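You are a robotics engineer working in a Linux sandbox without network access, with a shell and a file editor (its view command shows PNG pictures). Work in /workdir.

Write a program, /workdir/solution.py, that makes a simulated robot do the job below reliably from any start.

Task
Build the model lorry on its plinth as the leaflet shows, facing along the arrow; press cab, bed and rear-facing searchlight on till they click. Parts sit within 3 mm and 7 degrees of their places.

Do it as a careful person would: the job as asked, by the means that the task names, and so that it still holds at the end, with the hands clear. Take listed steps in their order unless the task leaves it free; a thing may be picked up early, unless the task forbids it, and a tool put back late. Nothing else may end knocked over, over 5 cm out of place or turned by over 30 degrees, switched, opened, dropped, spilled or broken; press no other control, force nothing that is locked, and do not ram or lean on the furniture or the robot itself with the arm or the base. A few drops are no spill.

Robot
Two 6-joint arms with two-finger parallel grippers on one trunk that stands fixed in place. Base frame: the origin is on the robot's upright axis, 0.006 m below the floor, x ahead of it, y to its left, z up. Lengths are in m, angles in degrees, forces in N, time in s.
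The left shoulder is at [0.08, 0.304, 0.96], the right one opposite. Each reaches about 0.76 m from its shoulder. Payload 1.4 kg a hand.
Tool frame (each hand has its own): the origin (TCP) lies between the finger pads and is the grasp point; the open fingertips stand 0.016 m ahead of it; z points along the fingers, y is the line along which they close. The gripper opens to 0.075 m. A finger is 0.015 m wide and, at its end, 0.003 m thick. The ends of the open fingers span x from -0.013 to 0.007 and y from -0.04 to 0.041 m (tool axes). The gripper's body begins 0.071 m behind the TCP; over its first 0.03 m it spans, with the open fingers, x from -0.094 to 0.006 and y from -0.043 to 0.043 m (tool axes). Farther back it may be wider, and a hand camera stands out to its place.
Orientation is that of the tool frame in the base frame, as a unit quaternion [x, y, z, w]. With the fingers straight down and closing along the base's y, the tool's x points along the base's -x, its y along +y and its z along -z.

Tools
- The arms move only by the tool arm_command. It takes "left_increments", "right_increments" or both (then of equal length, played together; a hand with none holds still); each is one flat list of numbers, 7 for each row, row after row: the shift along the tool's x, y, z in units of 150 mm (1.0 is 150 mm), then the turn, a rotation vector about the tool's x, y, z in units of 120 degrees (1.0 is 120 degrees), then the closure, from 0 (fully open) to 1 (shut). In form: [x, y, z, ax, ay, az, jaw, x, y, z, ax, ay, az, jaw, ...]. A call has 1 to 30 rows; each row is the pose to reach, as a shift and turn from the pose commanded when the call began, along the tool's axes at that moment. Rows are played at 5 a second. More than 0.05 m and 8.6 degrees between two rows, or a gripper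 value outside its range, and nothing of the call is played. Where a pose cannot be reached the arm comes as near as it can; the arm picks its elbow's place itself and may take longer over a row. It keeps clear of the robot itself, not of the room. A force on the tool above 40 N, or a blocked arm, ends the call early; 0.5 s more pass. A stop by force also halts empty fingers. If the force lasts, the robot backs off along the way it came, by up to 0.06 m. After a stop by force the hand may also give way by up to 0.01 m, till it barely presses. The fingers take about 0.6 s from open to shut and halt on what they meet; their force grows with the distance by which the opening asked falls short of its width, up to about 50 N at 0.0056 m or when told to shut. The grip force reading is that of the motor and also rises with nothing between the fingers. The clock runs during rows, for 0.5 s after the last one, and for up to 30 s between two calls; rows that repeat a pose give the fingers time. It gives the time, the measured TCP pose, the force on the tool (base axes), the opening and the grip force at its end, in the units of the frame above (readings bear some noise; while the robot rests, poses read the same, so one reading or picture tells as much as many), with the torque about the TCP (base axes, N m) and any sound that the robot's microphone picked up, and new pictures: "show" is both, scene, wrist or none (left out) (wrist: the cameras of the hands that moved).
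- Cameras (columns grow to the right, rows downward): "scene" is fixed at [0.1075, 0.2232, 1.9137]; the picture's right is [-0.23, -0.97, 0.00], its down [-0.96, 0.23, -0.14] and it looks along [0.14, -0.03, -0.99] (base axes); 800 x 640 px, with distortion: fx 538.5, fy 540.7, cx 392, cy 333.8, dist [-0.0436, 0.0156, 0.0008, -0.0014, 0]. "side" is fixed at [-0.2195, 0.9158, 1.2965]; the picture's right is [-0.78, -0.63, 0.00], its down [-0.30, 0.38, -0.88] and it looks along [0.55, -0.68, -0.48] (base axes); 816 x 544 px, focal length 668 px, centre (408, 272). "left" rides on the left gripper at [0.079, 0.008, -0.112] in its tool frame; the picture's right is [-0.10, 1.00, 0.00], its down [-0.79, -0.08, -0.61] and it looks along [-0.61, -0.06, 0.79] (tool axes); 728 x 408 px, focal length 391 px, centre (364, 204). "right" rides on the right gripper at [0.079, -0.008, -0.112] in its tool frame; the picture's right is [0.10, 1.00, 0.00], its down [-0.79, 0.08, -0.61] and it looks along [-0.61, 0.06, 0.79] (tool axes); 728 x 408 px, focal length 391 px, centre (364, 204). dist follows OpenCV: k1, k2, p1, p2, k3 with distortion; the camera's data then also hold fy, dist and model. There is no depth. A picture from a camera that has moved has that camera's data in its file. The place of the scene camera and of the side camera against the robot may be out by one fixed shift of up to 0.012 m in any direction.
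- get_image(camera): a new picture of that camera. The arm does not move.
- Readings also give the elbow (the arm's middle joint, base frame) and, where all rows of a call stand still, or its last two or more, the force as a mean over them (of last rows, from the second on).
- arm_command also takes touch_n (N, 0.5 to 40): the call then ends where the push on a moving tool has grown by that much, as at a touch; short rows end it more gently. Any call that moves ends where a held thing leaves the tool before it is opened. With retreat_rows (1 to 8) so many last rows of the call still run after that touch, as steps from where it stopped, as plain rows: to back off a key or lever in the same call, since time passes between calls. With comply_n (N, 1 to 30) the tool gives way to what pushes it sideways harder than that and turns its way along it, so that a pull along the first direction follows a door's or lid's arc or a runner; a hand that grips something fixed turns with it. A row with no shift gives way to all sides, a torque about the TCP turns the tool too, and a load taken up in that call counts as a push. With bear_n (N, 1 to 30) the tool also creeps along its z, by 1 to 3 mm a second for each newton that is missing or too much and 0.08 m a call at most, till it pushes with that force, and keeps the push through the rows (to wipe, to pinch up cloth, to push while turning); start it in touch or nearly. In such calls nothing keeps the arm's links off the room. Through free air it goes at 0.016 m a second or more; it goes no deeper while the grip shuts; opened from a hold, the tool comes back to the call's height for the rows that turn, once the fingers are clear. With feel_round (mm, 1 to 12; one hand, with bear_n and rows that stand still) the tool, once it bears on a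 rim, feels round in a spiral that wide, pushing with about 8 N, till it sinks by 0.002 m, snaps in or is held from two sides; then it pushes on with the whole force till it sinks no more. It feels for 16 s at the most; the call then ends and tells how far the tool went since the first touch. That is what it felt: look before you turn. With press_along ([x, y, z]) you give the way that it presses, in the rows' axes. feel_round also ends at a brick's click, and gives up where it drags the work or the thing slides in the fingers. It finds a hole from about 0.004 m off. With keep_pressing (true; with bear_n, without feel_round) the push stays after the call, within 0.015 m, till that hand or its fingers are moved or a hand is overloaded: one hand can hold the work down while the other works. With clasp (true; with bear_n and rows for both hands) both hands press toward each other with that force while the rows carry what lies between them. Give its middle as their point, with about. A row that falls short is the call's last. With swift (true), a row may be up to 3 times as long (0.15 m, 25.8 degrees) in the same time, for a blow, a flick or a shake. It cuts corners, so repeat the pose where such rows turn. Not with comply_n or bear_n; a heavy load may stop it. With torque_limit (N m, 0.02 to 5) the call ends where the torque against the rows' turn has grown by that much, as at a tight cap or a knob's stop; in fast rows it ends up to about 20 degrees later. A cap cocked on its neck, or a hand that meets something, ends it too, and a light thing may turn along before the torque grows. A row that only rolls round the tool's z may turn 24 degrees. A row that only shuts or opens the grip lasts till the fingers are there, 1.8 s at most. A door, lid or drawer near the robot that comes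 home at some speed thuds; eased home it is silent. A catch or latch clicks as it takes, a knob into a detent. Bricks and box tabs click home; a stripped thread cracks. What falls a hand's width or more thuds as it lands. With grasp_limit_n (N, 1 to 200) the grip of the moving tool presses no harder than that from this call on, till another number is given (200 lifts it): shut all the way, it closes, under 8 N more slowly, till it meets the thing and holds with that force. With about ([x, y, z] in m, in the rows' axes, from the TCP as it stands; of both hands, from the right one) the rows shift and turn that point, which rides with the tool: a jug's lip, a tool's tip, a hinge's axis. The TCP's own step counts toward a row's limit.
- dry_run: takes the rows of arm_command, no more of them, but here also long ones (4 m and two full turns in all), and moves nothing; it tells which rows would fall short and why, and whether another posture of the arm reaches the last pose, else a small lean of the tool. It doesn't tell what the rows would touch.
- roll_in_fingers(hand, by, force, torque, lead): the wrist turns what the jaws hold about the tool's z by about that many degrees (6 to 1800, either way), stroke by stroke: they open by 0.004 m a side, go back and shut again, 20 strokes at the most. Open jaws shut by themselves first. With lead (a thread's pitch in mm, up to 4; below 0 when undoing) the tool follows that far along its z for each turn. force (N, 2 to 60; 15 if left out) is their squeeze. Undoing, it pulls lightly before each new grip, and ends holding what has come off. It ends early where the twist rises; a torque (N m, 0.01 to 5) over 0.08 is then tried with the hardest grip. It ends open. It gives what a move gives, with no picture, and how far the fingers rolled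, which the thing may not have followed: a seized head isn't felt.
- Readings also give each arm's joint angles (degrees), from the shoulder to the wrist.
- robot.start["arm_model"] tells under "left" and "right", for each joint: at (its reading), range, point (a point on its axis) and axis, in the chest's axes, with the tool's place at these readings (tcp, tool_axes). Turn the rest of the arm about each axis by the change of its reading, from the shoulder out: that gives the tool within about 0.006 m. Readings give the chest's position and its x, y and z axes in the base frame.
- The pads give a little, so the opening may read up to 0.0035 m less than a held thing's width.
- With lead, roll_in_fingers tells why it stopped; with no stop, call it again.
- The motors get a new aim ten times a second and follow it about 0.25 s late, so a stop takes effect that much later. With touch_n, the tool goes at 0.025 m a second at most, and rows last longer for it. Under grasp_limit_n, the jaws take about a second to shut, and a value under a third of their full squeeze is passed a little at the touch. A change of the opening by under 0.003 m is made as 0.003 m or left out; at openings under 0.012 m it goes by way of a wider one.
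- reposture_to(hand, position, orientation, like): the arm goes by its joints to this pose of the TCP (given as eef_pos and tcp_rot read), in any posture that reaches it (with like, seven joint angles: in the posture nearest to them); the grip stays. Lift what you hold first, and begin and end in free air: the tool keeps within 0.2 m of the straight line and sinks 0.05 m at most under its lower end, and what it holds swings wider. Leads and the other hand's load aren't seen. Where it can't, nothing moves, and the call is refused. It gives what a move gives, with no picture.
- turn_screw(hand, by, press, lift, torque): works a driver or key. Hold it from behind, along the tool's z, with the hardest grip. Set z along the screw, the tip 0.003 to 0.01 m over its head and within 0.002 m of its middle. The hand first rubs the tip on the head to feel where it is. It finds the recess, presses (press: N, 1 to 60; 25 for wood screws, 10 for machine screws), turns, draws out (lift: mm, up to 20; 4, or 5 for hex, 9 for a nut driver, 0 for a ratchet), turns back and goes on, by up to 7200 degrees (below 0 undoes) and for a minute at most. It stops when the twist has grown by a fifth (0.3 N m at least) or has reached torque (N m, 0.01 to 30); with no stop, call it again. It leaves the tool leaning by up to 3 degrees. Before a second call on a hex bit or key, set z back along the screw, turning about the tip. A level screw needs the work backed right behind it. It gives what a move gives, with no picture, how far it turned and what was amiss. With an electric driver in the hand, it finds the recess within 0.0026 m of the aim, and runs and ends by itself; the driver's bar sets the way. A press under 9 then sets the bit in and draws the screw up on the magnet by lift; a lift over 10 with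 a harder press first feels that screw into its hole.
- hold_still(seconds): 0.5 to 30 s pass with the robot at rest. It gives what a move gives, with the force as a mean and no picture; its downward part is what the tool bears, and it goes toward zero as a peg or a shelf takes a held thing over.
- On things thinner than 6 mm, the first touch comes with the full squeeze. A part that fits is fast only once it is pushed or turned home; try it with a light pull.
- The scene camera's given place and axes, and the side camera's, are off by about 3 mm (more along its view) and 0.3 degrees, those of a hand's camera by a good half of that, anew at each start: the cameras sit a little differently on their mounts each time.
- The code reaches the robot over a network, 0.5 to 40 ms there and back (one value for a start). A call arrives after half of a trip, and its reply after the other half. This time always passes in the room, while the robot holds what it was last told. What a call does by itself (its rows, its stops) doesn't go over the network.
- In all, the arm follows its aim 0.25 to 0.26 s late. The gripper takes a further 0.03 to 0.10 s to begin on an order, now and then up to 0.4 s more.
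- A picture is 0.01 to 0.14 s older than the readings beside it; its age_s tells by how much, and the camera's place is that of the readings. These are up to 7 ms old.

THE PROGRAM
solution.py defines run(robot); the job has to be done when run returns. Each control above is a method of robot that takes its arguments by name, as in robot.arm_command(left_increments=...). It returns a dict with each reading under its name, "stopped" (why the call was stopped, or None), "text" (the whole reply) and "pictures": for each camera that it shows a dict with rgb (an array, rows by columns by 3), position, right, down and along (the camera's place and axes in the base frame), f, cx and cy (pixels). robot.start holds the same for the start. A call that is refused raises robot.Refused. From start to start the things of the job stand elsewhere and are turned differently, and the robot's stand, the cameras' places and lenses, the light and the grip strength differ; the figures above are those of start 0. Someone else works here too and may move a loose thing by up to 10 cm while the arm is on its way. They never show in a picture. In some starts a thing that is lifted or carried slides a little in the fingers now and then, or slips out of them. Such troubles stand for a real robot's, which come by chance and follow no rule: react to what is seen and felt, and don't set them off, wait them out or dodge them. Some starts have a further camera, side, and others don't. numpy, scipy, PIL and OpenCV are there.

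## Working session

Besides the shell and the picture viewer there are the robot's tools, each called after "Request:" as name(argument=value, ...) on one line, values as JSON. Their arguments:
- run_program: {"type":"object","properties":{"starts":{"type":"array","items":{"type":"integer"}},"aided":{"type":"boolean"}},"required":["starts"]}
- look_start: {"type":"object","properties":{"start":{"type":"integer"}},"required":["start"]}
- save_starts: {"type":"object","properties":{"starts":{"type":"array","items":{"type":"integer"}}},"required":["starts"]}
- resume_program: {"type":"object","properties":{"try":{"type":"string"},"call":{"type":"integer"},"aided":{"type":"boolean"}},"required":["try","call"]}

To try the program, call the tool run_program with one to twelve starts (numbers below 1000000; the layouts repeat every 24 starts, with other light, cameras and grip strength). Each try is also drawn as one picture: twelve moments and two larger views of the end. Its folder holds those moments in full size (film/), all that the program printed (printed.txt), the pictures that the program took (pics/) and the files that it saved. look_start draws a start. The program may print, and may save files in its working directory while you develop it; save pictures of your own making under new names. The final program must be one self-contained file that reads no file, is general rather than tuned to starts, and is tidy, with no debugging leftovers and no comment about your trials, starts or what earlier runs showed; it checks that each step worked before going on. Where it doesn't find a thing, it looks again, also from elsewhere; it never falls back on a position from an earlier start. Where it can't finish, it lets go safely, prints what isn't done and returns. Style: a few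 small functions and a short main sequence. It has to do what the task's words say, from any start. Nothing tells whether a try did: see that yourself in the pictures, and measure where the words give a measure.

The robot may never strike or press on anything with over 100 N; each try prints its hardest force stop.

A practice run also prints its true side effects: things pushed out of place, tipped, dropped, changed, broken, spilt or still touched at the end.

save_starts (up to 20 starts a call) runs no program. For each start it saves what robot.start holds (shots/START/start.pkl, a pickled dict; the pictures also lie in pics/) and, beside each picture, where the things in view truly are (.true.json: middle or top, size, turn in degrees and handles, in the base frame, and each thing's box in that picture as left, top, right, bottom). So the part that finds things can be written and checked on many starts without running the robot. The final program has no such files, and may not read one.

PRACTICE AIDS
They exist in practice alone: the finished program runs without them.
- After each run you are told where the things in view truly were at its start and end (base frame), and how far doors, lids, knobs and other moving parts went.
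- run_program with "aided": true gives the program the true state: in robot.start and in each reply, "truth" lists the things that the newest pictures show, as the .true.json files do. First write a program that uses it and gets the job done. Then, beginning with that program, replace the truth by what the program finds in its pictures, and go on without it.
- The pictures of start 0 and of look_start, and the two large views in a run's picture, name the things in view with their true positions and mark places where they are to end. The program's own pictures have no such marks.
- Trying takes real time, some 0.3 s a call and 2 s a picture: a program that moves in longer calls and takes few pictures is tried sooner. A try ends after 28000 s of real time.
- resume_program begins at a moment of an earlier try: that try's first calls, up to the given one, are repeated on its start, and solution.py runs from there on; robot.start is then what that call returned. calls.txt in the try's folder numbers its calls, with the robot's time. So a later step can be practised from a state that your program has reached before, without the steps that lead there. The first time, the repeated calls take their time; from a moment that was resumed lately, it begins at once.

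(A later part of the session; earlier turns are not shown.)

```bash
cd /workdir && cat src/f_bench.py src/i_work.py
```

```text
# ---------------------------------------------------------------- the bench

MODEL_ERROR = spread(0.12, 0.08)
ARM_DOUBT = spread(4, 0.7)
PLACE_DOUBT = spread((4, 4, 2), (2, 2, 5))
SLOT_PLAY = spread((2, 0.4, 0.3), (2, 0.3, 0.7))


class Bench:
    """The robot and the things on its table."""

    def __init__(self, robot):
        self.robot, self.belief = robot, Belief()
        self.arms = [Arm(self.belief, robot, side) for side in ("left", "right")]
        self.overhead = Frame(self.belief, None, Picture(robot.start["pictures"]["scene"]).T, spread(7, 0.3))
        self.table = Frame(self.belief, None, shift(0, 0, 740), spread((0, 0, 12), 0))
        kinds = [plinth(), LEAFLET, bottle(), chassis(), bed(), block(), cab(), spare(), *[axle()] * 3, bonnet(),
                 radiator(), searchlight(), SIDE_BOARD, SIDE_BOARD, TAIL_BOARD]
        self.things = [Thing(self.belief, kind) for kind in kinds]
        self.ground = None
        self.block, self.slots = self["slotted block"], dict(zip(self.things[-3:], SLOTS))
        for board_, slot in self.slots.items():
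            board_.attach(self.block, self.block.T @ slot, SLOT_PLAY)

    def all(self, name):
        return [thing for thing in self.things if thing.name == name]

    def __getitem__(self, name):
        return self.all(name)[0]

    def other(self, arm):
        return self.arms[arm is self.arms[0]]

    def on(self, frame):
        return [thing for thing in self.things if thing.parent is frame]

    def on_table(self, thing):
        return thing.parent is self.table and thing.corners[:, 2].min() < self.table.T[2, 3] + 6

    def bodies(self, without=()):
        things = [(thing.shape, thing.T) for thing in self.things if thing.parent and thing not in without]
        return things + [(STAND, SAME)] + [body for arm in self.arms if arm not in without for body in arm.bodies()]

    def snap(self, arm=None):
        name = arm.side if arm else "scene"
        data = self.robot.get_image(camera=name)["pictures"][name]
        trace("snap", self, name)
        return Picture(data, arm.camera if arm else self.overhead)

    def group(self, thing, with_boards=True):
        """The shapes to look for, which include what rides on the chassis or in the block, and all other bodies."""
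        riders = self.on(thing) if thing.name == "chassis" or (with_boards and thing is self.block) else []
        return [(thing.shape, SAME)] + [(t.shape, t.local) for t in riders], self.bodies([thing] + riders)

    def see(self, picture, thing, doubts=None, least=0.42):
        """Measures a thing near where it is expected, or as far off as the doubts in some frames allow.

        Returns whether it is there, or None where too little of it would show.
        """
        (members, others), doubts = self.group(thing, False), doubts or {thing: PLACE_DOUBT}
        H, cov = self.belief.relative(thing, picture.frame)
        fit = Fit(picture, members, thing.T, cov + 4 * MODEL_ERROR, others)
        step = between(thing.T, fit.T)
        surprised = step @ fit.prior @ step > 18
        if fit.count >= 60 and (surprised or fit.score < 0.75):
            wide = cov + sum(H[:, frame.slot] @ doubt @ H[:, frame.slot].T for frame, doubt in doubts.items())
            other = Fit(picture, members, thing.T, wide + 4 * MODEL_ERROR, others)
            if other.score > max(fit.score + (-0.02 if surprised else 0.04 + 10 / fit.count), least + 15 / fit.count):
                fit, cov = other, wide
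                for frame, doubt in doubts.items():
                    frame.loosen(doubt)
                trace("doubted")
        trace("see", picture, thing, fit, (members, others))
        if fit.count >= 30 and fit.score >= least:
            ray = 0.004 * np.r_[thing.centre - picture.eye, 0, 0, 0]
            noise = MODEL_ERROR + np.outer(ray, ray) + 0.003 * np.diag(cov.diagonal())
            self.belief.absorb(H, fit.info, np.linalg.solve(fit.cov, between(thing.T, fit.T)), noise)
            return True
        return False if fit.count >= 60 else None

    def find(self, picture, thing, rests, least, around=(500, 0), reach=(440, 800)):
        """Searches the table, or the part of it around a point, for a thing that lies in one of these ways."""
        search = (LeafletSearch if thing.kind is LEAFLET else Search)(picture, *self.group(thing))
        x, y = (np.arange(*both(half, middle), search.step) for half, middle in zip(np.ones(2) * reach, around))
        grid = np.stack(np.meshgrid(x, y, [self.table.T[2, 3]]), -1)
        spots = grid.reshape(-1, 3)
        possible = np.ones(len(spots), bool) if self.ground is None else (self.ground[:, :2] @ spots[:, :2].T + self.ground[:, 2:]).max(0) < 110
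        for spot in thing.missed_at[-2:] if picture.frame is self.overhead else ():
            possible &= norm((spots - spot)[:, :2], axis=1) > 30
        _, explained, visible = search.at(search.sight(spots + apply(rests[0], thing.shape.hull.centre)).reshape(3, len(grid), -1))
        spots = spots[possible & (visible & (explained < 0.85)).ravel() | (thing.kind is LEAFLET)]
        guesses = []
        for rest in rests if len(spots) else ():
            rough = [search.climb(T, lying(search.step, 9), 100) for T in search.sweep(rest, spots, 12)]
            guesses += [search.polish(T) for T, _ in sorted(rough, key=lambda guess: -guess[1])[:5 if rest is thing.rest else 2]]
        T, score = max(guesses, key=lambda guess: guess[1], default=(SAME, 0))
        trace("find", picture, thing, T, score, guesses)
        if thing is self.block and self.ground is not None and apart(T, thing.T)[1] > 90:
            unturned, rival = search.polish(T @ turn(Z, 180))
            T = unturned if rival > score - 0.04 else T
        if score >= least:
            thing.attach(self.table, T, lying(200, 20))
            H, _ = self.belief.relative(thing, picture.frame)
            self.belief.absorb(H, np.linalg.inv(spread((2, 2, 300), (30, 30, 3))), np.zeros(6), MODEL_ERROR)
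        return score >= least


# ---------------------------------------------------------------- handling the parts

PADS = np.array([-1, 0, 10])
SLIDE = spread((4, 0.1, 4), (0.5, 8, 0.4))
SEARCH_OFFSETS = [(0, 0), (0, 0), (0, 0.9), (0, -0.9), (0.9, 0), (-0.9, 0), (0, 0)]


class Seat:
    """Where a part belongs on its carrier, and how it gets there.

    It enters `depth` above its place, by an opening of half length `span` that lies `foot` above its own
    origin, and has to be aimed within about `within` along and across the carrier. Next to a close neighbour
    it comes down ahead (`aside` 1) or behind (-1). One that has to click may be pressed on at `button`.
    """

    def __init__(self, name, carrier, local, depth, span, foot=0.0, within=(0.55, 0.55), aside=0, button=None, part=None):
        self.name, self.carrier, self.local, self.depth, self.span = name, carrier, local, depth, span
        self.foot, self.within, self.aside, self.button = foot, within, aside, button
        self.part, self.clicked, self.earlier = part, False, []

    @property
    def T(self):
        return self.carrier.T @ self.local

    @property
    def miss(self):
        """The step from the seat to its part, in the carrier's axes."""
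        return between(self.local, inv(self.carrier.T) @ self.part.like(self.T))

    def holds(self, mm, degrees, sideways=0):
        """Whether the part is this near, with more leeway sideways; till it has clicked, it rests a little higher."""
        miss = self.miss
        high = miss[2] - np.clip(miss[2], 0, 3) * bool(self.button and not self.clicked)
        return norm(miss[:2]) < mm + sideways and abs(high) < mm and np.degrees(norm(miss[3:])) < degrees

    @property
    def filled(self):
        return self.part.parent is self.carrier and self.holds(20, 15)

    @property
    def done(self):
        return self.filled and (self.clicked or not self.button)

    def outlook(self, bench):
        """What each hold will cost at the pick and at the seat, once the parts before this one are on."""
        with supposing({seat.part: (seat.carrier, seat.local) for seat in self.earlier}):
            last = grip_costs(bench, self.part, self.T @ self.part.kind.twins, holds_of(bench, self.part))[0]
            return pick_costs(bench, self.part)[0], last

    def effort(self, first, last):
        """The cost of the easiest way here; a board does not stand by itself for a change of grip."""
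        return np.minimum((first + last).min(-1), first.min(-1) + last.min() + (np.inf if "board" in self.name else 10))


def leaflet_steps(bench):
    base, frame, bed_ = bench["plinth"], bench["chassis"], bench["bed"]
    seats = [*[Seat("axle", base, shift(x, 0, 21), 1.5, 30, -21, (0.6, 0.6)) for x in (AXLES[0], AXLES[2], AXLES[1])],
             Seat("chassis", base, shift(0, 0, 40.4), 12, 80, -25, (0.7, 0.7)),
             Seat("bonnet", frame, shift(75.9), 8.1, 20),
             Seat("radiator", frame, shift(107.4), 8.1, 20, aside=1),
             Seat("cab", frame, shift(28.3), 8.1, 20, aside=-1, button=(0, 0, 66)),
             Seat("bed", frame, shift(-58), 8.1, 30, aside=-1, button=(-2, 0, 16.1)),
             Seat("spare wheel", bed_, shift(-18.55, 0, 23.1), 18.4, 3, -7),
             *[Seat("side board", bed_, shift(2.85, y, 30.1), 16, 50, -14, (0.9, 0.6), aside=-1) for y in both(40.25)],
             Seat("tail board", bed_, shift(-54, 0, 30.1) @ turn(Z, 90), 16, 33, -14, (0.6, 0.9)),
             Seat("searchlight", bed_, shift(23.65, 0, 32), 8.3, 12, button=(0, 0, 59))]
    for k, seat in enumerate(seats):
        seat.earlier = seats[:k]
        left = [thing for thing in bench.all(seat.name) if all(thing is not other.part for other in seats)]
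        seat.part = min(left, key=lambda thing: norm(thing.centre - apply(base.T, seat.local[:3, 3])))
    return seats


def table_seat(bench, part, T):
    return Seat(part.name, bench.table, inv(bench.table.T) @ T, 0, 40, within=(4, 4), part=part)


def backward(tool):
    """Directions in which open fingers can leave a part."""
    return [-(tool @ turn(Y, angle))[:3, 2] for angle in (0, 30, -30)]


def tolerance(mm, degrees, axes=SAME):
    return np.linalg.inv(np.sqrt(spread(mm, degrees))) @ np.kron(np.eye(2), axes[:3, :3].T)


def about_pads(part, cov):
    """The uncertainty of a held part that may move so much about the finger pads."""
    carry = lever(part.local[:3, 3] - PADS)
    return carry @ cov @ carry.T


def see_held(bench, arm, part, picture):
    """Measures how a part sits in the fingers."""
    if arm.gap < 1:
        raise Trouble(f"the {part.name} slipped out")
    part.loosen(about_pads(part, spread((0.15, 0.02, 0.15), (0.05, 0.4, 0.05))))
    return bench.see(picture, part, {part: about_pads(part, SLIDE)})


def pick(bench, part, move):
    """Takes a part from where it lies, or by way of the other hand."""
    arm = move.arm
    if move.offer:
        pick(bench, part, move.offer)
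        travel(bench, move.offer.arm, joints_for(move.offer.arm.base, move.offer.end @ move.offer.grip.tool))
        grasp(bench, part, move, part.like(move.start))
        withdraw(bench, move.offer.arm)
        park(bench, move.offer.arm)
    else:
        park(bench, bench.other(arm))
        grasp(bench, part, move, move.start)
        arm.glide(way_out(bench, arm, arm.T, [Z]), 5)
    see_held(bench, arm, part, bench.snap(arm))


def grasp(bench, part, move, start):
    """Brings the open fingers round a part, watching it on the way, and shuts them."""
    arm, hold = move.arm, inv(part.T) @ start @ move.grip.tool
    arm.opening = roomy_opening(bench, arm, part.T @ hold, move.grip.opening)
    arm.open_to(arm.opening)
    outside = way_out(bench, arm, part.T @ hold, backward(part.T @ hold))
    travel(bench, arm, joints_for(arm.base, outside))
    for goal, mm in ((inv(part.T) @ outside, (3, 2, 5)), (hold, (2, 1.5, 2)), (hold, (1.8, 1.2, 1.8))):
        picture, before = bench.snap(arm), part.T
        if part.parent is bench.block:
            bench.see(picture, bench.block)
            part.loosen(SLOT_PLAY / 4)
        if bench.see(picture, part, least=0.3) is False or apart(before, part.T)[0] > 10:
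            raise Trouble(f"the {part.name} is not where it was")
        if apart(arm.T, part.T @ goal)[0] > 8:
            arm.glide(part.T @ goal, 6)
        arm.settle(part.T @ goal, tolerance(mm, (2, 2.5, 2), arm.T), 10)
    if apart(arm.T, part.T @ hold)[0] > 7:
        raise Trouble(f"the fingers do not get round the {part.name}")
    arm.opening = move.grip.opening
    arm.open_to(move.grip.width + 3)
    arm.open_to(0)
    trace("gripped", arm.gap, move.grip.width, between(hold, inv(part.T) @ arm.T) * DEG)
    if not -4 < arm.gap - move.grip.width < 3:
        raise Trouble(f"the grip on the {part.name} failed")
    planned = move.grip.tool @ shift(*PADS)
    slid = between(SAME, inv(planned) @ inv(part.like(arm.T @ inv(move.grip.tool))) @ arm.T @ shift(*PADS)) * (1, 0, 1, 0, 1, 0)
    part.attach(arm, arm.T @ shift(*PADS) @ inv(planned @ nudged(SAME, slid)), 0)
    part.loosen(about_pads(part, spread((0.6, 0.15, 0.6), (0.3, 1.2, 0.25))))


def see_carrier(bench, arm, seat, picture):
    """Measures what a part is to sit on; the lorry has a little play on its plinth."""
    if seat.carrier is bench.table:
        return None
    doubts = {arm: 2 * ARM_DOUBT}
    if seat.carrier in (bench["chassis"], bench["bed"]):
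        play = spread((0.3, 0.25, 0.02), (0.02, 0.02, 0.12))
        bench["chassis"].loosen(play)
        doubts[bench["chassis"]] = 50 * play
    return bench.see(picture, seat.carrier, doubts)


def measure(bench, eyes, seat):
    """Sees the held part and its carrier together, with the camera of its own hand and of the one that watches."""
    part, holder = seat.part, seat.part.parent
    for arm in eyes:
        picture = bench.snap(arm)
        if arm is holder:
            see_held(bench, arm, part, picture)
        see_carrier(bench, arm, seat, picture)
        if arm is not holder:
            bench.see(picture, part, {part: about_pads(part, SLIDE) / 2, holder: ARM_DOUBT})


def hover(arm, seat, tool, height=3.5, laxity=1):
    """Settles above the seat's entry, on the arc by which the shoulder will lower the part."""
    entry = shift(0, 0, seat.depth) @ tool
    foot = seat.T[:3, 3] + (seat.depth + seat.foot) * Z
    arc = arm.jacobian(arm.joints, foot)[:3, 1]
    shear = np.eye(6)
    shear[:2, 2] = -arc[:2] / arc[2]
    tilt, within = min(2.2, 90 / seat.part.shape.hull.radius), np.multiply(seat.within, laxity)
    weights = tolerance((*within, 2.2), (tilt, tilt, np.degrees(within.min() / seat.span)), seat.carrier.T)
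    return arm.settle(shift(*height * arc / arc[2]) @ entry, weights @ shear @ lever(foot - entry[:3, 3]))


def push(force, sway=0.0):
    """Forces that grow to a downward push and then sway round."""
    rising = [(0, 0, -force * k / 4) for k in (0, 0.5, 1, 2, 3, 4)]
    circling = [(sway * np.cos(a), sway * np.sin(a), -force) for a in np.arange(8 if sway else 0) * np.pi / 4]
    return np.array(rising + circling + rising[-1:])


def lower(arm, seat, tool):
    """Lowers the hovering part, shakes it where it catches, and pushes it lightly once it has entered."""
    trace("hover", seat.miss * DEG)
    arm.sink(seat.miss[2] - seat.depth + 3.5)
    for _ in range(3):
        if seat.miss[2] > seat.depth + 1:
            arm.sink(4)
    trace("sunk", seat.miss * DEG)
    if seat.miss[2] > max(seat.depth - 2.5, 1):
        arm.sink(5, 24 if seat.depth > 2 else 0)
        trace("shaken", seat.miss * DEG)
    for force in (5, 7):
        if 1.5 < seat.miss[2] < seat.depth - 0.5:
            arm.bear(tool, push(force, 1.5))
            trace("bore", seat.miss * DEG)


def insert(bench, arm, seat, end):
    """Carries the part over its seat and lowers it in, anew where it lands on the rim; returns the arms that look on."""
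    part, eyes = seat.part, [arm]
    end = min(part.kind.twins, key=lambda twin: apart(seat.T @ twin, end)[1])

    def tool(x=0.0, y=0.0, z=0.0):
        return shift(*seat.carrier.T[:3, :3] @ (x, y, z)) @ seat.T @ end @ inv(part.local)

    travel(bench, arm, joints_for(arm.base, way_out(bench, arm, tool(8 * seat.aside, 0, seat.depth), [Z])))
    if seat.depth:
        eyes = post_watcher(bench, arm, tool(z=seat.depth + 4), [part, seat.carrier], apply(seat.T, (seat.depth + seat.foot) * Z))
    measure(bench, eyes, seat)
    if seat.aside:
        arm.glide(tool(8 * seat.aside, 0, seat.depth + 8), 5)
        measure(bench, eyes, seat)
        hover(arm, seat, tool(3 * seat.aside), 5, 2)
    for attempt, (x, y) in enumerate(SEARCH_OFFSETS):
        if attempt or not seat.aside:
            arm.glide(tool(seat.aside, 0, seat.depth + 7), 5)
        for _ in range(4):
            measure(bench, eyes, seat)
            if not hover(arm, seat, tool(x + 0.3 * seat.aside, y)):
                break
        clicks = arm.clicks
        lower(arm, seat, tool())
        measure(bench, eyes, seat)
        trace("LOWERED", part.name, attempt, seat.miss * DEG)
        if seat.button and arm.clicks == clicks and (seat.holds(2.5, 6) or norm(seat.miss[:2]) < 1.3) and not press(arm, 30):
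            arm.relax()
            measure(bench, eyes, seat)
            trace("UNCLICKED", seat.miss * DEG)
        seat.clicked = bool(seat.button) and arm.clicks > clicks
        if seat.clicked or (seat.holds(2.5, 6) if seat.depth else seat.miss[2] < 3):
            return eyes
    raise Trouble(f"the {part.name} does not go in")


def press(arm, most):
    """Pushes down harder and harder, as far as the wrist can, till a click is heard."""
    before, start = arm.clicks, arm.T
    most = min(most, 0.27 / np.abs(arm.jacobian(arm.joints, arm.T[:3, 3])[2] / STIFFNESS).max())
    for low, high in itertools.pairwise(np.linspace(4, most, 7)):
        arm.bear(shift(0, 0, -0.5) @ arm.T, np.linspace(low, high, 4)[:, None] * -Z)
        trace("pressed", high, between(start, arm.T) * DEG, _D.last[arm.side + "_wrist_force"])
        if arm.clicks > before or apart(start, arm.T)[0] > 9:
            break
    return arm.clicks > before


def press_with_fingertips(bench, seat):
    """Presses on a part that sits in its seat but has not clicked."""
    arm, touch = plan_touch(bench, seat.T @ shift(*seat.button))
    touch = inv(seat.T) @ touch
    park(bench, bench.other(arm))
    arm.opening = 0
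    arm.open_to(0)
    travel(bench, arm, joints_for(arm.base, way_out(bench, arm, seat.T @ touch, [Z])))
    for height in (None, 6, 6):
        picture = bench.snap(arm)
        see_carrier(bench, arm, seat, picture)
        bench.see(picture, seat.part, {arm: ARM_DOUBT})
        goal = shift(0, 0, height or (arm.T - seat.T @ touch)[2, 3]) @ seat.T @ touch
        if apart(arm.T, goal)[0] > 8:
            arm.glide(goal, 5)
        arm.settle(goal, tolerance((1.2, 1.2, 2.5), 4))
    arm.bear(seat.T @ touch, push(4))
    seat.clicked = press(arm, 36)
    withdraw(bench, arm)


def withdraw(bench, arm):
    """Opens the fingers as far as they were before the grip and takes the hand clear."""
    arm.relax()
    arm.open_to(min(arm.gap + 4, arm.opening))
    arm.open_to(arm.opening and roomy_opening(bench, arm, arm.T, arm.opening))
    arm.glide(way_out(bench, arm, arm.T, backward(arm.T) + [Z]), 5)


def let_go(bench, arm, part):
    arm.relax()
    part.attach(bench.table, part.T, spread(1, 2))
    part.astray = False
    withdraw(bench, arm)


def check(bench, eyes, seat):
    """Looks whether the part sits in its seat, and if so makes it one with its carrier."""
    part, seen = seat.part, []
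    for arm in eyes:
        picture = bench.snap(arm)
        seen.append([see_carrier(bench, arm, seat, picture), bench.see(picture, part, {part: PLACE_DOUBT + spread((0, 0, 5), 3)})])
    trace("PLACED", part.name, seen, "lorry", (bench["chassis"].parent is bench["plinth"]) and between(SAME, bench["chassis"].local)[[0, 1, 5]] * (1, 1, 57.3), seat.miss * DEG)
    if seat.clicked or (any(map(all, seen)) and seat.holds(2.7, 6.5, 1.5 * (seat.depth > 2))):
        snug = seat.carrier is bench["chassis"] or seat.button
        part.attach(seat.carrier, seat.T if snug else part.T, spread(0.2, 0.3))


def set_aside(bench, arm, part):
    """Puts a held part down: a board in its slot if the grip allows, anything else on bare table."""
    hold = arm, Grip(inv(part.local), arm.gap, 0)
    arm.glide(way_out(bench, arm, arm.T, [Z]), 5)
    park(bench, bench.other(arm))
    slot = [Seat(part.name, bench.block, bench.slots[part], 9.3, 30, -14, (3, 0.7), part=part)] if part in bench.slots else []
    for seats in filter(None, (slot, [table_seat(bench, part, T) for T, cost in zip(*free_places(bench, part)) if cost < 4])):
        places = np.array([seat.T for seat in seats])[:, None] @ part.kind.twins
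        (cost,), (end,) = grip_costs(bench, part, places.reshape(-1, 4, 4), [hold])
        if np.isfinite(cost):
            insert(bench, arm, min(seats, key=lambda seat: min(sum(apart(seat.T @ twin, end)) for twin in part.kind.twins)), end)
            return let_go(bench, arm, part)
    raise Trouble(f"no place to put the {part.name} down")


def free_hands(bench):
    """After a mishap, empties the hands and takes them clear of things."""
    for arm in sorted(bench.arms, key=lambda arm: len(bench.on(arm))):
        for part in bench.on(arm):
            arm.relax()
            if arm.gap < 1:
                part.lose()
            else:
                set_aside(bench, arm, part)
        if clearance(bench, arm, arm.joints[None], arm.gap)[0] < 10:
            withdraw(bench, arm)


def carry_over(bench, thing, move):
    """Moves a thing from one place on the table to another."""
    thing.home = thing.home or table_seat(bench, thing, thing.T)
    pick(bench, thing, move)
    insert(bench, move.arm, table_seat(bench, thing, move.end), move.end)
    let_go(bench, move.arm, thing)


def bring(bench, seat):
    """Moves the part into its seat, or to where it can be gripped better."""
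    move = plan(bench, seat.part, seat.T)
    if not move.final or seat.carrier is bench.table:
        return carry_over(bench, seat.part, move)
    pick(bench, seat.part, move)
    eyes = insert(bench, move.arm, seat, move.end)
    let_go(bench, move.arm, seat.part)
    check(bench, eyes, seat)
    park(bench, bench.other(move.arm))


def advance(bench, seat):
    """Does whatever comes next for a seat, going by where its part is seen; returns whether the seat is done."""
    if not seat.filled:
        survey(bench)
        arm = inspect(bench, seat.part)
        if seat.depth and seat.holds(12, 20):
            check(bench, [arm], seat)
    if not seat.filled:
        bring(bench, seat)
    if seat.filled and not seat.done:
        press_with_fingertips(bench, seat)
    return seat.done


def awkward(bench, thing, seats):
    """Whether the block stands where its boards are hard to fit from, or a part where the lorry will hem it in."""
    if thing is bench.block:
        return any(seat.effort(*seat.outlook(bench)) > 21 for seat in seats)
    return seats[0].outlook(bench)[0].min() > pick_costs(bench, thing)[0].min() + 6


def make_handy(bench, thing, seats):
    """Moves a thing to a better place on the table, if it needs one to go on to these seats."""
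    survey(bench)
    inspect(bench, thing)
    move = awkward(bench, thing, seats) and plan_shift(bench, thing, seats)
    if move:
        carry_over(bench, thing, move)
    return True


def persist(bench, step, *details, tries=8):
    """Repeats a step, through mishaps, till it reports success; returns whether it did."""
    for arm in bench.arms:
        arm.caution, arm.mishaps = 1, []
    for _ in range(tries):
        try:
            free_hands(bench)
            if step(bench, *details):
                return True
        except (Trouble, bench.robot.Refused) as trouble:
            trace("TROUBLE", trouble)
            print(f"Setback: {trouble}")
            for arm in bench.arms:
                arm.mishaps.append(arm.T)
    return False


def clear_plinth(bench, seats):
    """Sees to the parts that lie close to the plinth while they are still easy to reach."""
    base = bench["plinth"]
    for seat in seats[4:]:
        if seat.part.parent is bench.table and base.shape.hull.box_distance(apply(inv(base.T), seat.part.corners)).min() < 60:
            persist(bench, make_handy, seat.part, [seat], tries=3)


def build(bench, seats):
    """Mounts the parts in their order, as far as that works; the boards' block ends where it stood."""
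    boards = [seat for seat in seats if "board" in seat.name]
    for seat in seats:
        if seat is boards[0]:
            persist(bench, make_handy, bench.block, boards, tries=3)
        if not persist(bench, advance, seat):
            break
    if bench.block.home and not persist(bench, advance, bench.block.home, tries=4):
        print("Not done: putting the slotted block back")


def clear_hands(bench):
    """Leaves both hands empty and away from the table."""
    if not persist(bench, lambda _: True, tries=3):
        for arm in bench.arms:
            for part in bench.on(arm):
                with contextlib.suppress(Trouble, bench.robot.Refused):
                    arm.glide(shift(0, 0, -drop_height(bench, part)) @ arm.T, 5)
                with contextlib.suppress(Trouble, bench.robot.Refused):
                    let_go(bench, arm, part)
    for arm in bench.arms:
        persist(bench, park, arm, tries=2)


def drop_height(bench, part):
    """How far a held part is above whatever lies under it."""
    drops = np.arange(0, 400, 2)
    poses = np.array([shift(0, 0, -drop) @ part.T for drop in drops])
    gaps = least_gaps([(skin_of(part.kind), poses, 0)], bench.bodies([part, *bench.on(part), *bench.arms]), bench.table.T[2, 3], 5)
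    return drops[(gaps < 0.5).argmax()]
```

```bash
cd /workdir && cat src/g_plan.py src/d_frames.py
```

```text
# ---------------------------------------------------------------- planning

FINGER_SKINS = [(Shape(f.solids[:2]).skin(6), Shape(f.solids[2:]).skin(16)) for f in FINGERS]
HAND_SKINS = [Shape([solid]).skin(20) for solid in HAND.solids]
LIMB_SKINS = {k: shape.skin(40) for k, shape in LIMBS.items()}
LIMB_SKINS[1] = LIMB_SKINS[1][LIMB_SKINS[1][:, 2] > 150]
GAZES = np.array([turn(Z, yaw) @ turn(Y, 90 + down) @ turn(Z, roll) for yaw, down, roll
                  in itertools.product(range(0, 360, 15), range(15, 86, 10), (0, 120, 150, 180, 210, 240))])


def hand_pieces(tools, gaps):
    """The hand as (points, poses, padding) pieces."""
    pieces = [(points, tools, 4) for points in HAND_SKINS]
    for (tip, root), s in zip(FINGER_SKINS, (1, -1)):
        poses = tools.copy()
        poses[:, :3, 3] += s * np.reshape(gaps, (-1, 1)) / 2 * tools[:, :3, 1]
        pieces += [(tip, poses, 0), (root, poses, 2)]
    return pieces


def least_gaps(pieces, obstacles, floor, enough):
    """For each pose, how near the pieces come to the obstacles and the floor, up to `enough`."""
    least = np.full(len(pieces[0][1]), float(enough))
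    obstacles = [(shape, inv(T)) for shape, T in obstacles]
    for points, poses, padding in pieces:
        middle = (points.min(0) + points.max(0)) / 2
        middles, radius = poses[:, :3] @ np.r_[middle, 1], norm(points - middle, axis=1).max() + padding
        least = np.minimum(least, (poses[:, 2, :3] @ points.T).min(1) + poses[:, 2, 3] - floor - padding)
        for shape, back in obstacles:
            near = shape.hull.box_distance(apply(back, middles)) - radius < np.where(least > -8, least, -np.inf)
            if near.any():
                local = back @ poses[near]
                there = points @ local[:, :3, :3].transpose(0, 2, 1) + local[:, None, :3, 3]
                least[near] = np.minimum(least[near], shape.distance(there, least[near, None] + padding).min(1) - padding)
    return least


def clearance(bench, arm, joints, gaps, without=(), enough=30):
    """How far the arm, with what it holds, stays from everything else in each posture."""
    links = link_poses(arm.base, joints)
    held = [each for thing in bench.on(arm) if thing not in without for each in (thing, *bench.on(thing))]
    pieces = hand_pieces(links[-1], gaps) + [(points, links[k], 10) for k, points in LIMB_SKINS.items()]
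    pieces += [(skin_of(thing.kind), links[-1] @ inv(arm.T) @ thing.T, 0) for thing in held]
    room = least_gaps(pieces, bench.bodies([arm, *held, *without]), bench.table.T[2, 3], enough)
    near = (links[-1][:, 0, 3] < 340) & (room > 0)
    if near.any():
        as_read = link_poses(arm.base, joints[near] - arm.misreading(joints[near], -1, 1)[0])[-1]
        pieces = hand_pieces(as_read, np.broadcast_to(gaps, near.shape)[near])
        room[near] = np.minimum(room[near], least_gaps(pieces, [(TRUNK, SAME)], -np.inf, enough + 8) - 8)
    return room


def roomy_opening(bench, arm, tool, least):
    """The opening, from `least` upward, that leaves the fingers most room at a tool pose, as long as each step gains."""
    gaps = np.minimum(least + np.arange(0, 21, 4), WIDEST)
    tools = np.array([tool] * len(gaps))
    fingers = least_gaps(hand_pieces(tools, gaps)[len(HAND_SKINS):], bench.bodies(bench.arms), -np.inf, 14)
    room = clearance(bench, arm, joints_for(arm.base, tools), gaps, enough=5)
    return gaps[np.cumprod((np.diff(fingers) > 0.8) & (room[1:] > room[0] - 0.3)).sum()]


@functools.cache
def skin_of(kind):
    return kind.shape.skin(10)


@functools.cache
def grips_of(kind):
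    """The grips in which the hand touches the part with its pads alone."""
    tools, widths = np.array([g.tool for g in kind.grips]), np.array([g.width for g in kind.grips])
    bodies = [(kind.shape, SAME)] + [(SIDE_BOARD.shape, slot) for slot in SLOTS if kind.name == "slotted block"]
    room = np.min([least_gaps(hand_pieces(tools, widths + more), bodies, -np.inf, 3) for more in (6, 13)], 0)
    return [Grip(g.tool, g.width, g.cost + 3 - r) for g, r in zip(kind.grips, room) if r > 0.9]


def strain(arm, tools):
    """A cost that grows toward the ends of the joints' ranges and is infinite beyond."""
    room = arm.room(joints_for(arm.base, tools)) - arm.caution * np.array([3, 4, 14, 2, 3, 4])
    return np.where(room > 0, (6, 6, 24, 6, 6, 6) / (np.abs(room) + (2, 2, 5, 2, 2, 2)), np.inf).sum(-1)


def grip_strain(arm, tools):
    """The strain of working at these poses, with room to lift and to draw back, plus costs for leaning and for past mishaps."""
    cost = (np.degrees(np.arccos(np.clip(-tools[..., 2, 2], -1, 1))) / 30) ** 2
    cost[cost > 8] = np.inf
    some = np.isfinite(cost)
    cost[some] += np.max([strain(arm, T) for T in (tools[some], shift(0, 0, 25) @ tools[some], tools[some] @ shift(0, 0, -25))], 0)
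    for T in arm.mishaps:
        cost[some] += 5 * np.exp(-(((tools[some] - T) * (2.5, 2.5, 2.5, 0.015)) ** 2).sum((1, 2)))
    return cost


def grip_costs(bench, thing, places, holds):
    """For each (arm, grip), the least cost of holding the thing at one of these places, and which place that is."""
    costs = np.full((len(holds), len(places)), np.inf)
    for arm in bench.arms:
        rows = np.array([k for k, hold in enumerate(holds) if hold[0] is arm], int)
        if len(rows):
            tools = places @ np.array([holds[k][1].tool for k in rows])[:, None]
            cost = grip_strain(arm, tools)
            some = np.isfinite(cost) & (cost <= cost.min(1, keepdims=True) + 4)
            gaps = np.array([holds[k][1].opening for k in rows])[np.nonzero(some)[0]]
            room = np.min([clearance(bench, arm, joints_for(arm.base, tools[some] @ shift(0, 0, -back)), gaps, [thing, *bench.arms], 15)
                           for back in (0, 25)], 0)
            cost[some] += np.where(room > 0.9, 8 / np.maximum(room, 0.9), np.inf)
            costs[rows] = np.where(some, cost, np.inf) + [[holds[k][1].cost] for k in rows]
    return costs.min(1), places[costs.argmin(1)]


def free_places(bench, thing):
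    """Poses in which the thing could stand on bare table for a while, and a cost for the unsteady or cramped ones."""
    random, rests = np.random.default_rng(0), []
    for rest in thing.kind.rests:
        extent = np.ptp(apply(rest, thing.shape.hull.points), axis=0)
        if extent[2] < 4 * extent[:2].min() and (rest is thing.kind.rests[0] or np.abs(rest[2, :3]).max() > 0.9999):
            rests.append((rest, 0.3 * (extent[2] / extent[:2].min()) ** 2))
    turned = np.array([turn(Z, yaw) @ rest for yaw in range(0, 360, 5) for rest, _ in rests])
    places, costs = np.resize(turned, (20000, 4, 4)), np.resize([cost for _, cost in rests], 20000)
    places[:, :3, 3] += random.uniform((200, -600, 0), (680, 600, 0), (len(places), 3)) + bench.table.T[2, 3] * Z
    inside = random.permutation(np.nonzero((bench.ground @ places[:, [0, 1, 3], 3].T).max(0) < -20)[0])
    places, costs = places[inside], costs[inside]
    points = np.concatenate([apply(local, shape.skin(25)) for shape, local in bench.group(thing)[0]])
    room = least_gaps([(points, places, 0)], bench.bodies([thing, *bench.on(thing), *bench.arms]), -np.inf, 60)
    free = np.nonzero(room > 16)[0][:max(300, 250000 // len(thing.kind.twins) // len(grips_of(thing.kind)))]
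    corners = (places[free] @ np.c_[points, np.ones(len(points))].T)[:, [0, 1, 3]]
    overhang = np.maximum((bench.ground @ corners).max((1, 2)), 0)
    return places[free], costs[free] + 30 / room[free] + (overhang / 15) ** 2 + norm(places[free, :3, 3] - thing.centre, axis=1) / 400


def rough_costs(bench, thing, places):
    """Like grip_costs for every place and hold, but with the table as the only obstacle."""
    grips = grips_of(thing.kind)
    costs = np.full((len(places), len(bench.arms), len(grips)), np.inf)
    _, examples, rest = np.unique(places[:, 2].round(3), axis=0, return_index=True, return_inverse=True)
    for twin in thing.kind.twins:
        tools = twin @ np.array([grip.tool for grip in grips])
        pieces = hand_pieces((places[examples, None] @ tools).reshape(-1, 4, 4), [grip.opening for grip in grips] * len(examples))
        room = least_gaps(pieces, [], bench.table.T[2, 3], 15).reshape(len(examples), -1)[rest.ravel()]
        p, g = np.nonzero(room > 0.9)
        for k, arm in enumerate(bench.arms):
            costs[p, k, g] = np.minimum(costs[p, k, g], grip_strain(arm, places[p] @ tools[g]) + 8 / room[p, g])
    return (costs + [grip.cost + 0.3 for grip in grips]).reshape(len(places), costs.shape[1] * len(grips))


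class Move:
    """An arm takes a thing that lies at `start` in a grip and brings it to `end`; `offer` is a move that holds it out at `start`."""

    def __init__(self, hold, start, end, final, offer=None):
        (self.arm, self.grip), self.start, self.end, self.final, self.offer = hold, start, end, final, offer


def holds_of(bench, thing):
    return list(itertools.product(bench.arms, grips_of(thing.kind)))


def pick_costs(bench, thing):
    """Like grip_costs where the thing is now; a board can rock in its slot to suit the fingers."""
    twins, holds = thing.kind.twins, holds_of(bench, thing)
    costs, starts = grip_costs(bench, thing, thing.T @ twins, holds)
    for rock in np.arange(-12, 13, 4) - np.degrees(rotvec(thing.local)[0]) if thing.parent is bench.block else ():
        cost, start = grip_costs(bench, thing, thing.T @ rocked(rock) @ twins, holds)
        better = cost + abs(rock) / 2 < costs
        costs[better], starts[better] = cost[better] + abs(rock) / 2, start[better]
    return costs, starts


def plan(bench, thing, goal, regrip_cost=4):
    """The first move on the easiest way to the goal, which may set the thing down to change grip or hand."""
    twins, holds = thing.kind.twins, holds_of(bench, thing)
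    (first, starts), (last, ends) = pick_costs(bench, thing), grip_costs(bench, thing, goal @ twins, holds)
    direct = (first + last).argmin()
    bound = first[direct] + last[direct]
    if bound > first.min() + last.min() + regrip_cost + 4:
        places, stay = free_places(bench, thing)
        costs = rough_costs(bench, thing, places)
        checked = {}
        while len(places) and len(checked) < 150:
            total, stops = cheapest_chain(first, costs, stay + regrip_cost, last)
            if total >= bound:
                break
            if all(stop in checked for stop in stops):
                trace("plan", thing, total, [(holds[k], places[p]) for p, k in stops])
                return Move(holds[stops[0][1]], starts[stops[0][1]], checked[stops[0]], False)
            for p, k in set(stops) - set(checked):
                (costs[p, k],), (checked[p, k],) = grip_costs(bench, thing, places[p] @ twins, [holds[k]])
    if np.isfinite(bound):
        trace("plan", thing, bound, [(holds[direct], ends[direct])])
        return Move(holds[direct], starts[direct], ends[direct], True)
    for _, g, t, given, taken in sorted(handovers(bench, thing, first, last), key=lambda option: option[0])[:60]:
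        if can_meet(bench, thing, holds[g], given, holds[t], taken):
            trace("plan", thing, _, [(holds[g], given @ inv(holds[g][1].tool)), (holds[t], taken @ inv(holds[t][1].tool)), (holds[t], ends[t])])
            offer = Move(holds[g], starts[g], given @ inv(holds[g][1].tool), False)
            return Move(holds[t], taken @ inv(holds[t][1].tool), ends[t], True, offer)
    for arm in bench.arms:
        arm.caution *= 0.75
    raise Trouble(f"no way to bring the {thing.name} to its place")


def handovers(bench, thing, first, last):
    """Ways to pass a thing from hand to hand: their cost, the numbers of the two holds, and the two tool poses."""
    holds, twins = holds_of(bench, thing), thing.kind.twins[::len(thing.kind.twins) // 8 + 1]
    tools, openings = np.array([grip.tool for _, grip in holds]), np.array([grip.opening for _, grip in holds])
    air = np.concatenate([shift(x, y, 190 + bench.table.T[2, 3]) @ GAZES for x in (330, 420) for y in (-90, 0, 90)])
    for giver in bench.arms:
        own, effort = np.array([arm is giver for arm, _ in holds]), grip_strain(giver, air)
        easy, takers = np.argsort(effort)[:1200], np.repeat(np.nonzero(~own & np.isfinite(last))[0], len(twins))
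        for g in sorted(np.nonzero(own & np.isfinite(first))[0], key=first.item)[:16] if len(takers) else ():
            takes, hand = inv(tools[g]) @ np.resize(twins, (len(takers), 4, 4)) @ tools[takers], hand_bodies(SAME, holds[g][1].width + 4)
            room = np.min([least_gaps(hand_pieces(takes, openings[takers] - less), hand, -np.inf, 15) for less in (0, 13)], 0)
            costs = first[g] + last[takers] + np.where(room > 3, 60 / np.maximum(room, 3), np.inf)
            for t in np.argsort(costs)[:min(np.isfinite(costs).sum(), 6)]:
                total = costs[t] + effort[easy] + grip_strain(bench.other(giver), air[easy] @ takes[t])
                if np.isfinite(total.min()):
                    yield total.min(), g, takers[t], air[easy][total.argmin()], air[easy][total.argmin()] @ takes[t]


def can_meet(bench, thing, giving, given, taking, taken):
    """Whether two holds have room at these tool poses, with both arms in place."""
    (giver, grip), (taker, other_grip) = giving, taking
    with giver.imagined_at(given, grip.width):
        return (clearance(bench, giver, joints_for(giver.base, given[None]), grip.width, [thing, taker])[0] > 25
                and clearance(bench, taker, joints_for(taker.base, taken[None]), other_grip.opening, [thing])[0] > 2)


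def plan_shift(bench, thing, seats):
    """The move to bare table from where the thing, or what it carries, will best go to these seats; None if none helps."""
    holds, (first, starts), (places, stay) = holds_of(bench, thing), pick_costs(bench, thing), free_places(bench, thing)
    guess = stay + (first + rough_costs(bench, thing, places)).min(1)
    for seat in seats:
        guess += seat.effort(rough_costs(bench, seat.part, places @ inv(thing.T) @ seat.part.T), seat.outlook(bench)[1])
    best = np.inf, None
    for rank, p in enumerate(np.argsort(guess)[:min(np.isfinite(guess).sum(), 150)]):
        if best[0] < guess[p] + rank / 5:
            break
        costs, ends = grip_costs(bench, thing, places[p] @ thing.kind.twins, holds)
        k = (first + costs).argmin()
        with supposing({thing: (bench.table, inv(bench.table.T) @ places[p])}):
            total = first[k] + costs[k] + stay[p] + sum(seat.effort(*seat.outlook(bench)) for seat in seats)
        if total < best[0]:
            best = total, Move(holds[k], starts[k], ends[k], False)
    trace("SHIFT", thing.name, best[0], rank if np.isfinite(guess).any() else None)
    return best[1]


def plan_touch(bench, spot):
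    """The arm and the tool pose in which shut fingertips best press down on the origin of the spot."""
    tip, choices = np.array(list(itertools.product((-7, 5), (-3, 3), [16]))), []
    for lean, yaw in itertools.product(range(-40, 41, 10), range(0, 360, 30)):
        tool = turn(X, lean) @ turn(Y, 180) @ turn(Z, yaw)
        ends = apply(tool, tip)
        choices.append((spot @ shift(*-ends[ends[:, 2] < ends[:, 2].min() + 0.5].mean(0)) @ tool, 2 * abs(np.sin(np.radians(yaw)))))
    tools, costs = np.array([tool for tool, _ in choices]), []
    for arm in bench.arms:
        room = clearance(bench, arm, joints_for(arm.base, shift(0, 0, 6) @ tools), 0, bench.arms, 6)
        costs.append(grip_strain(arm, tools) + [cost for _, cost in choices] + np.where(room > 1.5, 30 / np.maximum(room, 1), np.inf))
    side, best = np.unravel_index(np.argmin(costs), np.shape(costs))
    if not np.isfinite(costs[side][best]):
        raise Trouble("no hand reaches the place to press")
    return bench.arms[side], tools[best]


def cheapest_chain(first, costs, stay, last):
    """The cheapest way by one to three places, and the (place, hold) pairs at which it sets down and takes up."""
    best, holding, steps = (np.inf, []), first, []
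    for _ in range(3):
        arriving = holding + costs
        leaving = (arriving.min(1) + stay)[:, None] + costs
        holding = leaving.min(0)
        steps.append((arriving.argmin(1), leaving.argmin(0)))
        hold, stops = (holding + last).argmin(), []
        for arrived_with, left_from in steps[::-1]:
            place = left_from[hold]
            stops = [(place, arrived_with[place]), (place, hold)] + stops
            hold = arrived_with[place]
        best = min(best, ((holding + last).min(), stops))
    return best


def route(bench, arm, goal, margin, first_attempt):
    """Joint angles along a clear way to the goal; near its ends it may be as tight as they are."""
    start = arm.joints
    tight = np.minimum(clearance(bench, arm, np.array([start, goal]), arm.gap), margin) - 1.5
    random, best = np.random.default_rng(first_attempt), (-np.inf, None)
    for attempt in range(first_attempt, 70):
        rise = min(attempt, 4) * 40 if attempt < 5 else random.uniform(20, 200)
        vias = []
        for end, other in ((start, goal), (goal, start)):
            aside = random.normal(size=3) * (attempt >= 5) * min(4 * attempt, 70)
            via = joints_for(arm.base, shift(*aside[:2], rise) @ link_poses(arm.base, end)[-1])
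            via += (other - end) * random.uniform(0, 0.6, 6) * (random.random(6) < 0.3 * (attempt >= 12))
            vias.append(np.clip(via, LIMITS[0] + (0.1, 0.1, 0.3, 0.1, 0.1, 0.1), LIMITS[1] - 0.07) if attempt else end)
        corners = [start, *vias, goal]
        path = np.concatenate([np.linspace(a, b, int(np.abs((b - a) * (1, 1, 1, 0.7, 0.6, 0.45)).max() / 0.04) + 2)[1:]
                               for a, b in zip(corners, corners[1:])])
        places = link_poses(arm.base, np.r_[[start], path])[-1][:, :3, 3]
        wanted = np.min([t + 0.15 * norm(places[1:] - end, axis=1) for t, end in zip(tight, places[[0, -1]])], 0)
        slack = (clearance(bench, arm, path, arm.gap, enough=margin) - np.minimum(wanted, margin)).min()
        best = max(best, (slack, path), key=lambda pair: pair[0])
        if best[0] >= -0.005 * margin * attempt:
            return best[1]
    raise Trouble(f"no clear way for the {arm.side} arm")


def way_out(bench, arm, tool, ways):
    """The nearest pose on one of the straight ways from the tool pose at which the arm has room to travel."""
    best, lengths = (-np.inf, tool), np.arange(0, 80, 5)
    for rank, way in enumerate(ways):
        tools = np.array([shift(*way * length) @ tool for length in lengths])
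        joints = joints_for(arm.base, tools)
        room = clearance(bench, arm, joints, arm.gap, enough=14)
        in_reach = (arm.room(joints) > (0, 0, 8, 0, 0, 0)).all(1)
        fine = np.cumprod((in_reach & (room > min(room[0], 3) - 1)) | ((lengths <= 15) & (rank == 0)))
        worth = np.where(fine, room - 0.02 * np.abs(lengths - 25) - rank, -np.inf)
        best = max(best, (worth.max(), tools[worth.argmax()]), key=lambda pair: pair[0])
    return best[1]


def viewpoints(bench, arm, points, distance, prefer, margin=20, without=(), unlike=()):
    """Postures, best first, from which the hand's camera sees the points; `prefer` gives a cost for each direction of view."""
    target, mount = points.mean(0), arm.camera.local
    tools = np.concatenate([shift(*target) @ GAZES @ shift(0, 0, -distance * k) @ turn(Y, 25) @ shift(*-mount[:3, 3]) for k in (1, 1.25, 1.5, 1.75)])
    cost = np.concatenate([prefer(GAZES[:, :3, 2]) + k for k in (0, 1.5, 3, 4.5)]) + strain(arm, tools)
    joints, order = joints_for(arm.base, tools), np.zeros(0, int)
    cost += 0.4 * np.abs(joints - arm.joints).max(1) + tools[:, 2, 2] + sum(12 * np.exp(-norm(joints - other, axis=1)) for other in unlike)
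    for some in np.array_split(np.argsort(cost)[:np.isfinite(cost).sum()], 10):
        if len(order) < 40 and len(some):
            order = np.r_[order, some[clearance(bench, arm, joints[some], arm.gap, enough=margin) >= margin]][:40]
    others = bench.bodies([arm, *without])
    for k in order:
        eye = (tools[k] @ mount)[:3, 3]
        reach = norm(points - eye, axis=1)
        cost[k] += 6 * np.mean(cast(others, eye, (points - eye) / reach[:, None])[0] < reach - 3)
    return joints[order[np.argsort(cost[order])]]


# ---------------------------------------------------------------- what is known, and how well

class Belief:
    """One Kalman filter over the poses of all things, the cameras' mounts and the arms' errors."""

    def __init__(self):
        self.cov, self.frames = np.zeros((0, 0)), []

    def add(self, cov):
        self.cov = block_diag(self.cov, cov)
        return slice(len(self.cov) - len(cov), len(self.cov))

    def fade(self, slot, kept, cov):
        self.cov[slot] *= kept
        self.cov[:, slot] *= kept
        self.cov[slot, slot] += cov

    def relative(self, frame, other):
        """How the errors move a frame as seen from another, and the covariance of that step."""
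        H = frame.motion(frame.T[:3, 3]) - other.motion(frame.T[:3, 3])
        return H, H @ self.cov @ H.T

    def absorb(self, H, info, pull, noise):
        gain = self.cov @ H.T @ np.linalg.inv(np.eye(len(H)) + info @ (H @ self.cov @ H.T + noise))
        self.cov -= gain @ info @ H @ self.cov
        self.cov = (self.cov + self.cov.T) / 2
        for frame in self.frames:
            frame.correct(gain @ pull)


class Frame:
    """An uncertain pose that rides on a parent frame."""

    def __init__(self, belief, parent, local, cov):
        self.belief, self.parent, self.local, self.slot = belief, parent, local, belief.add(cov)
        belief.frames.append(self)

    @property
    def carrier(self):
        return self.parent.T if self.parent else SAME

    @property
    def T(self):
        return self.carrier @ self.local

    def motion(self, pivot):
        H = self.parent.motion(pivot) if self.parent else np.zeros((6, len(self.belief.cov)))
        H[:, self.slot] += lever(pivot - self.T[:3, 3]) @ np.kron(np.eye(2), self.carrier[:3, :3])
        return H

    def correct(self, errors):
        self.local = nudged(self.local, errors[self.slot])

    def loosen(self, cov):
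        self.belief.fade(self.slot, 1, cov)

    def attach(self, parent, T, cov):
        self.parent, self.local = parent, inv(parent.T) @ T
        self.belief.fade(self.slot, 0, cov)


@contextlib.contextmanager
def supposing(places):
    """For the while, frames have these (parent, local pose) pairs."""
    kept = {frame: (frame.parent, frame.local) for frame in places}
    try:
        for frame, place in places.items():
            frame.parent, frame.local = place
        yield
    finally:
        for frame, place in kept.items():
            frame.parent, frame.local = place


class Thing(Frame):
    """A thing of some kind; it has no parent while its place is unknown."""

    def __init__(self, belief, kind):
        super().__init__(belief, None, kind.rests[0], np.zeros((6, 6)))
        self.kind, self.shape, self.name = kind, kind.shape, kind.name
        self.home, self.missed_at, self.astray = None, [], False

    def lose(self):
        self.local, self.parent, self.astray = self.T, None, True

    @property
    def centre(self):
        return apply(self.T, self.shape.hull.centre)

    @property
    def corners(self):
        return apply(self.T, self.shape.hull.points)

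    def like(self, T):
        """Of the poses that look the same as its own, the one that is turned most like T."""
        poses = self.T @ self.kind.twins
        return poses[np.einsum("nij,ij->n", poses[:, :3, :3], T[:3, :3]).argmax()]

    @property
    def rest(self):
        """The way of lying that is nearest to its pose."""
        return max(self.kind.rests, key=lambda rest: ((self.T @ self.kind.twins)[:, 2, :3] @ rest[2, :3]).max())
```

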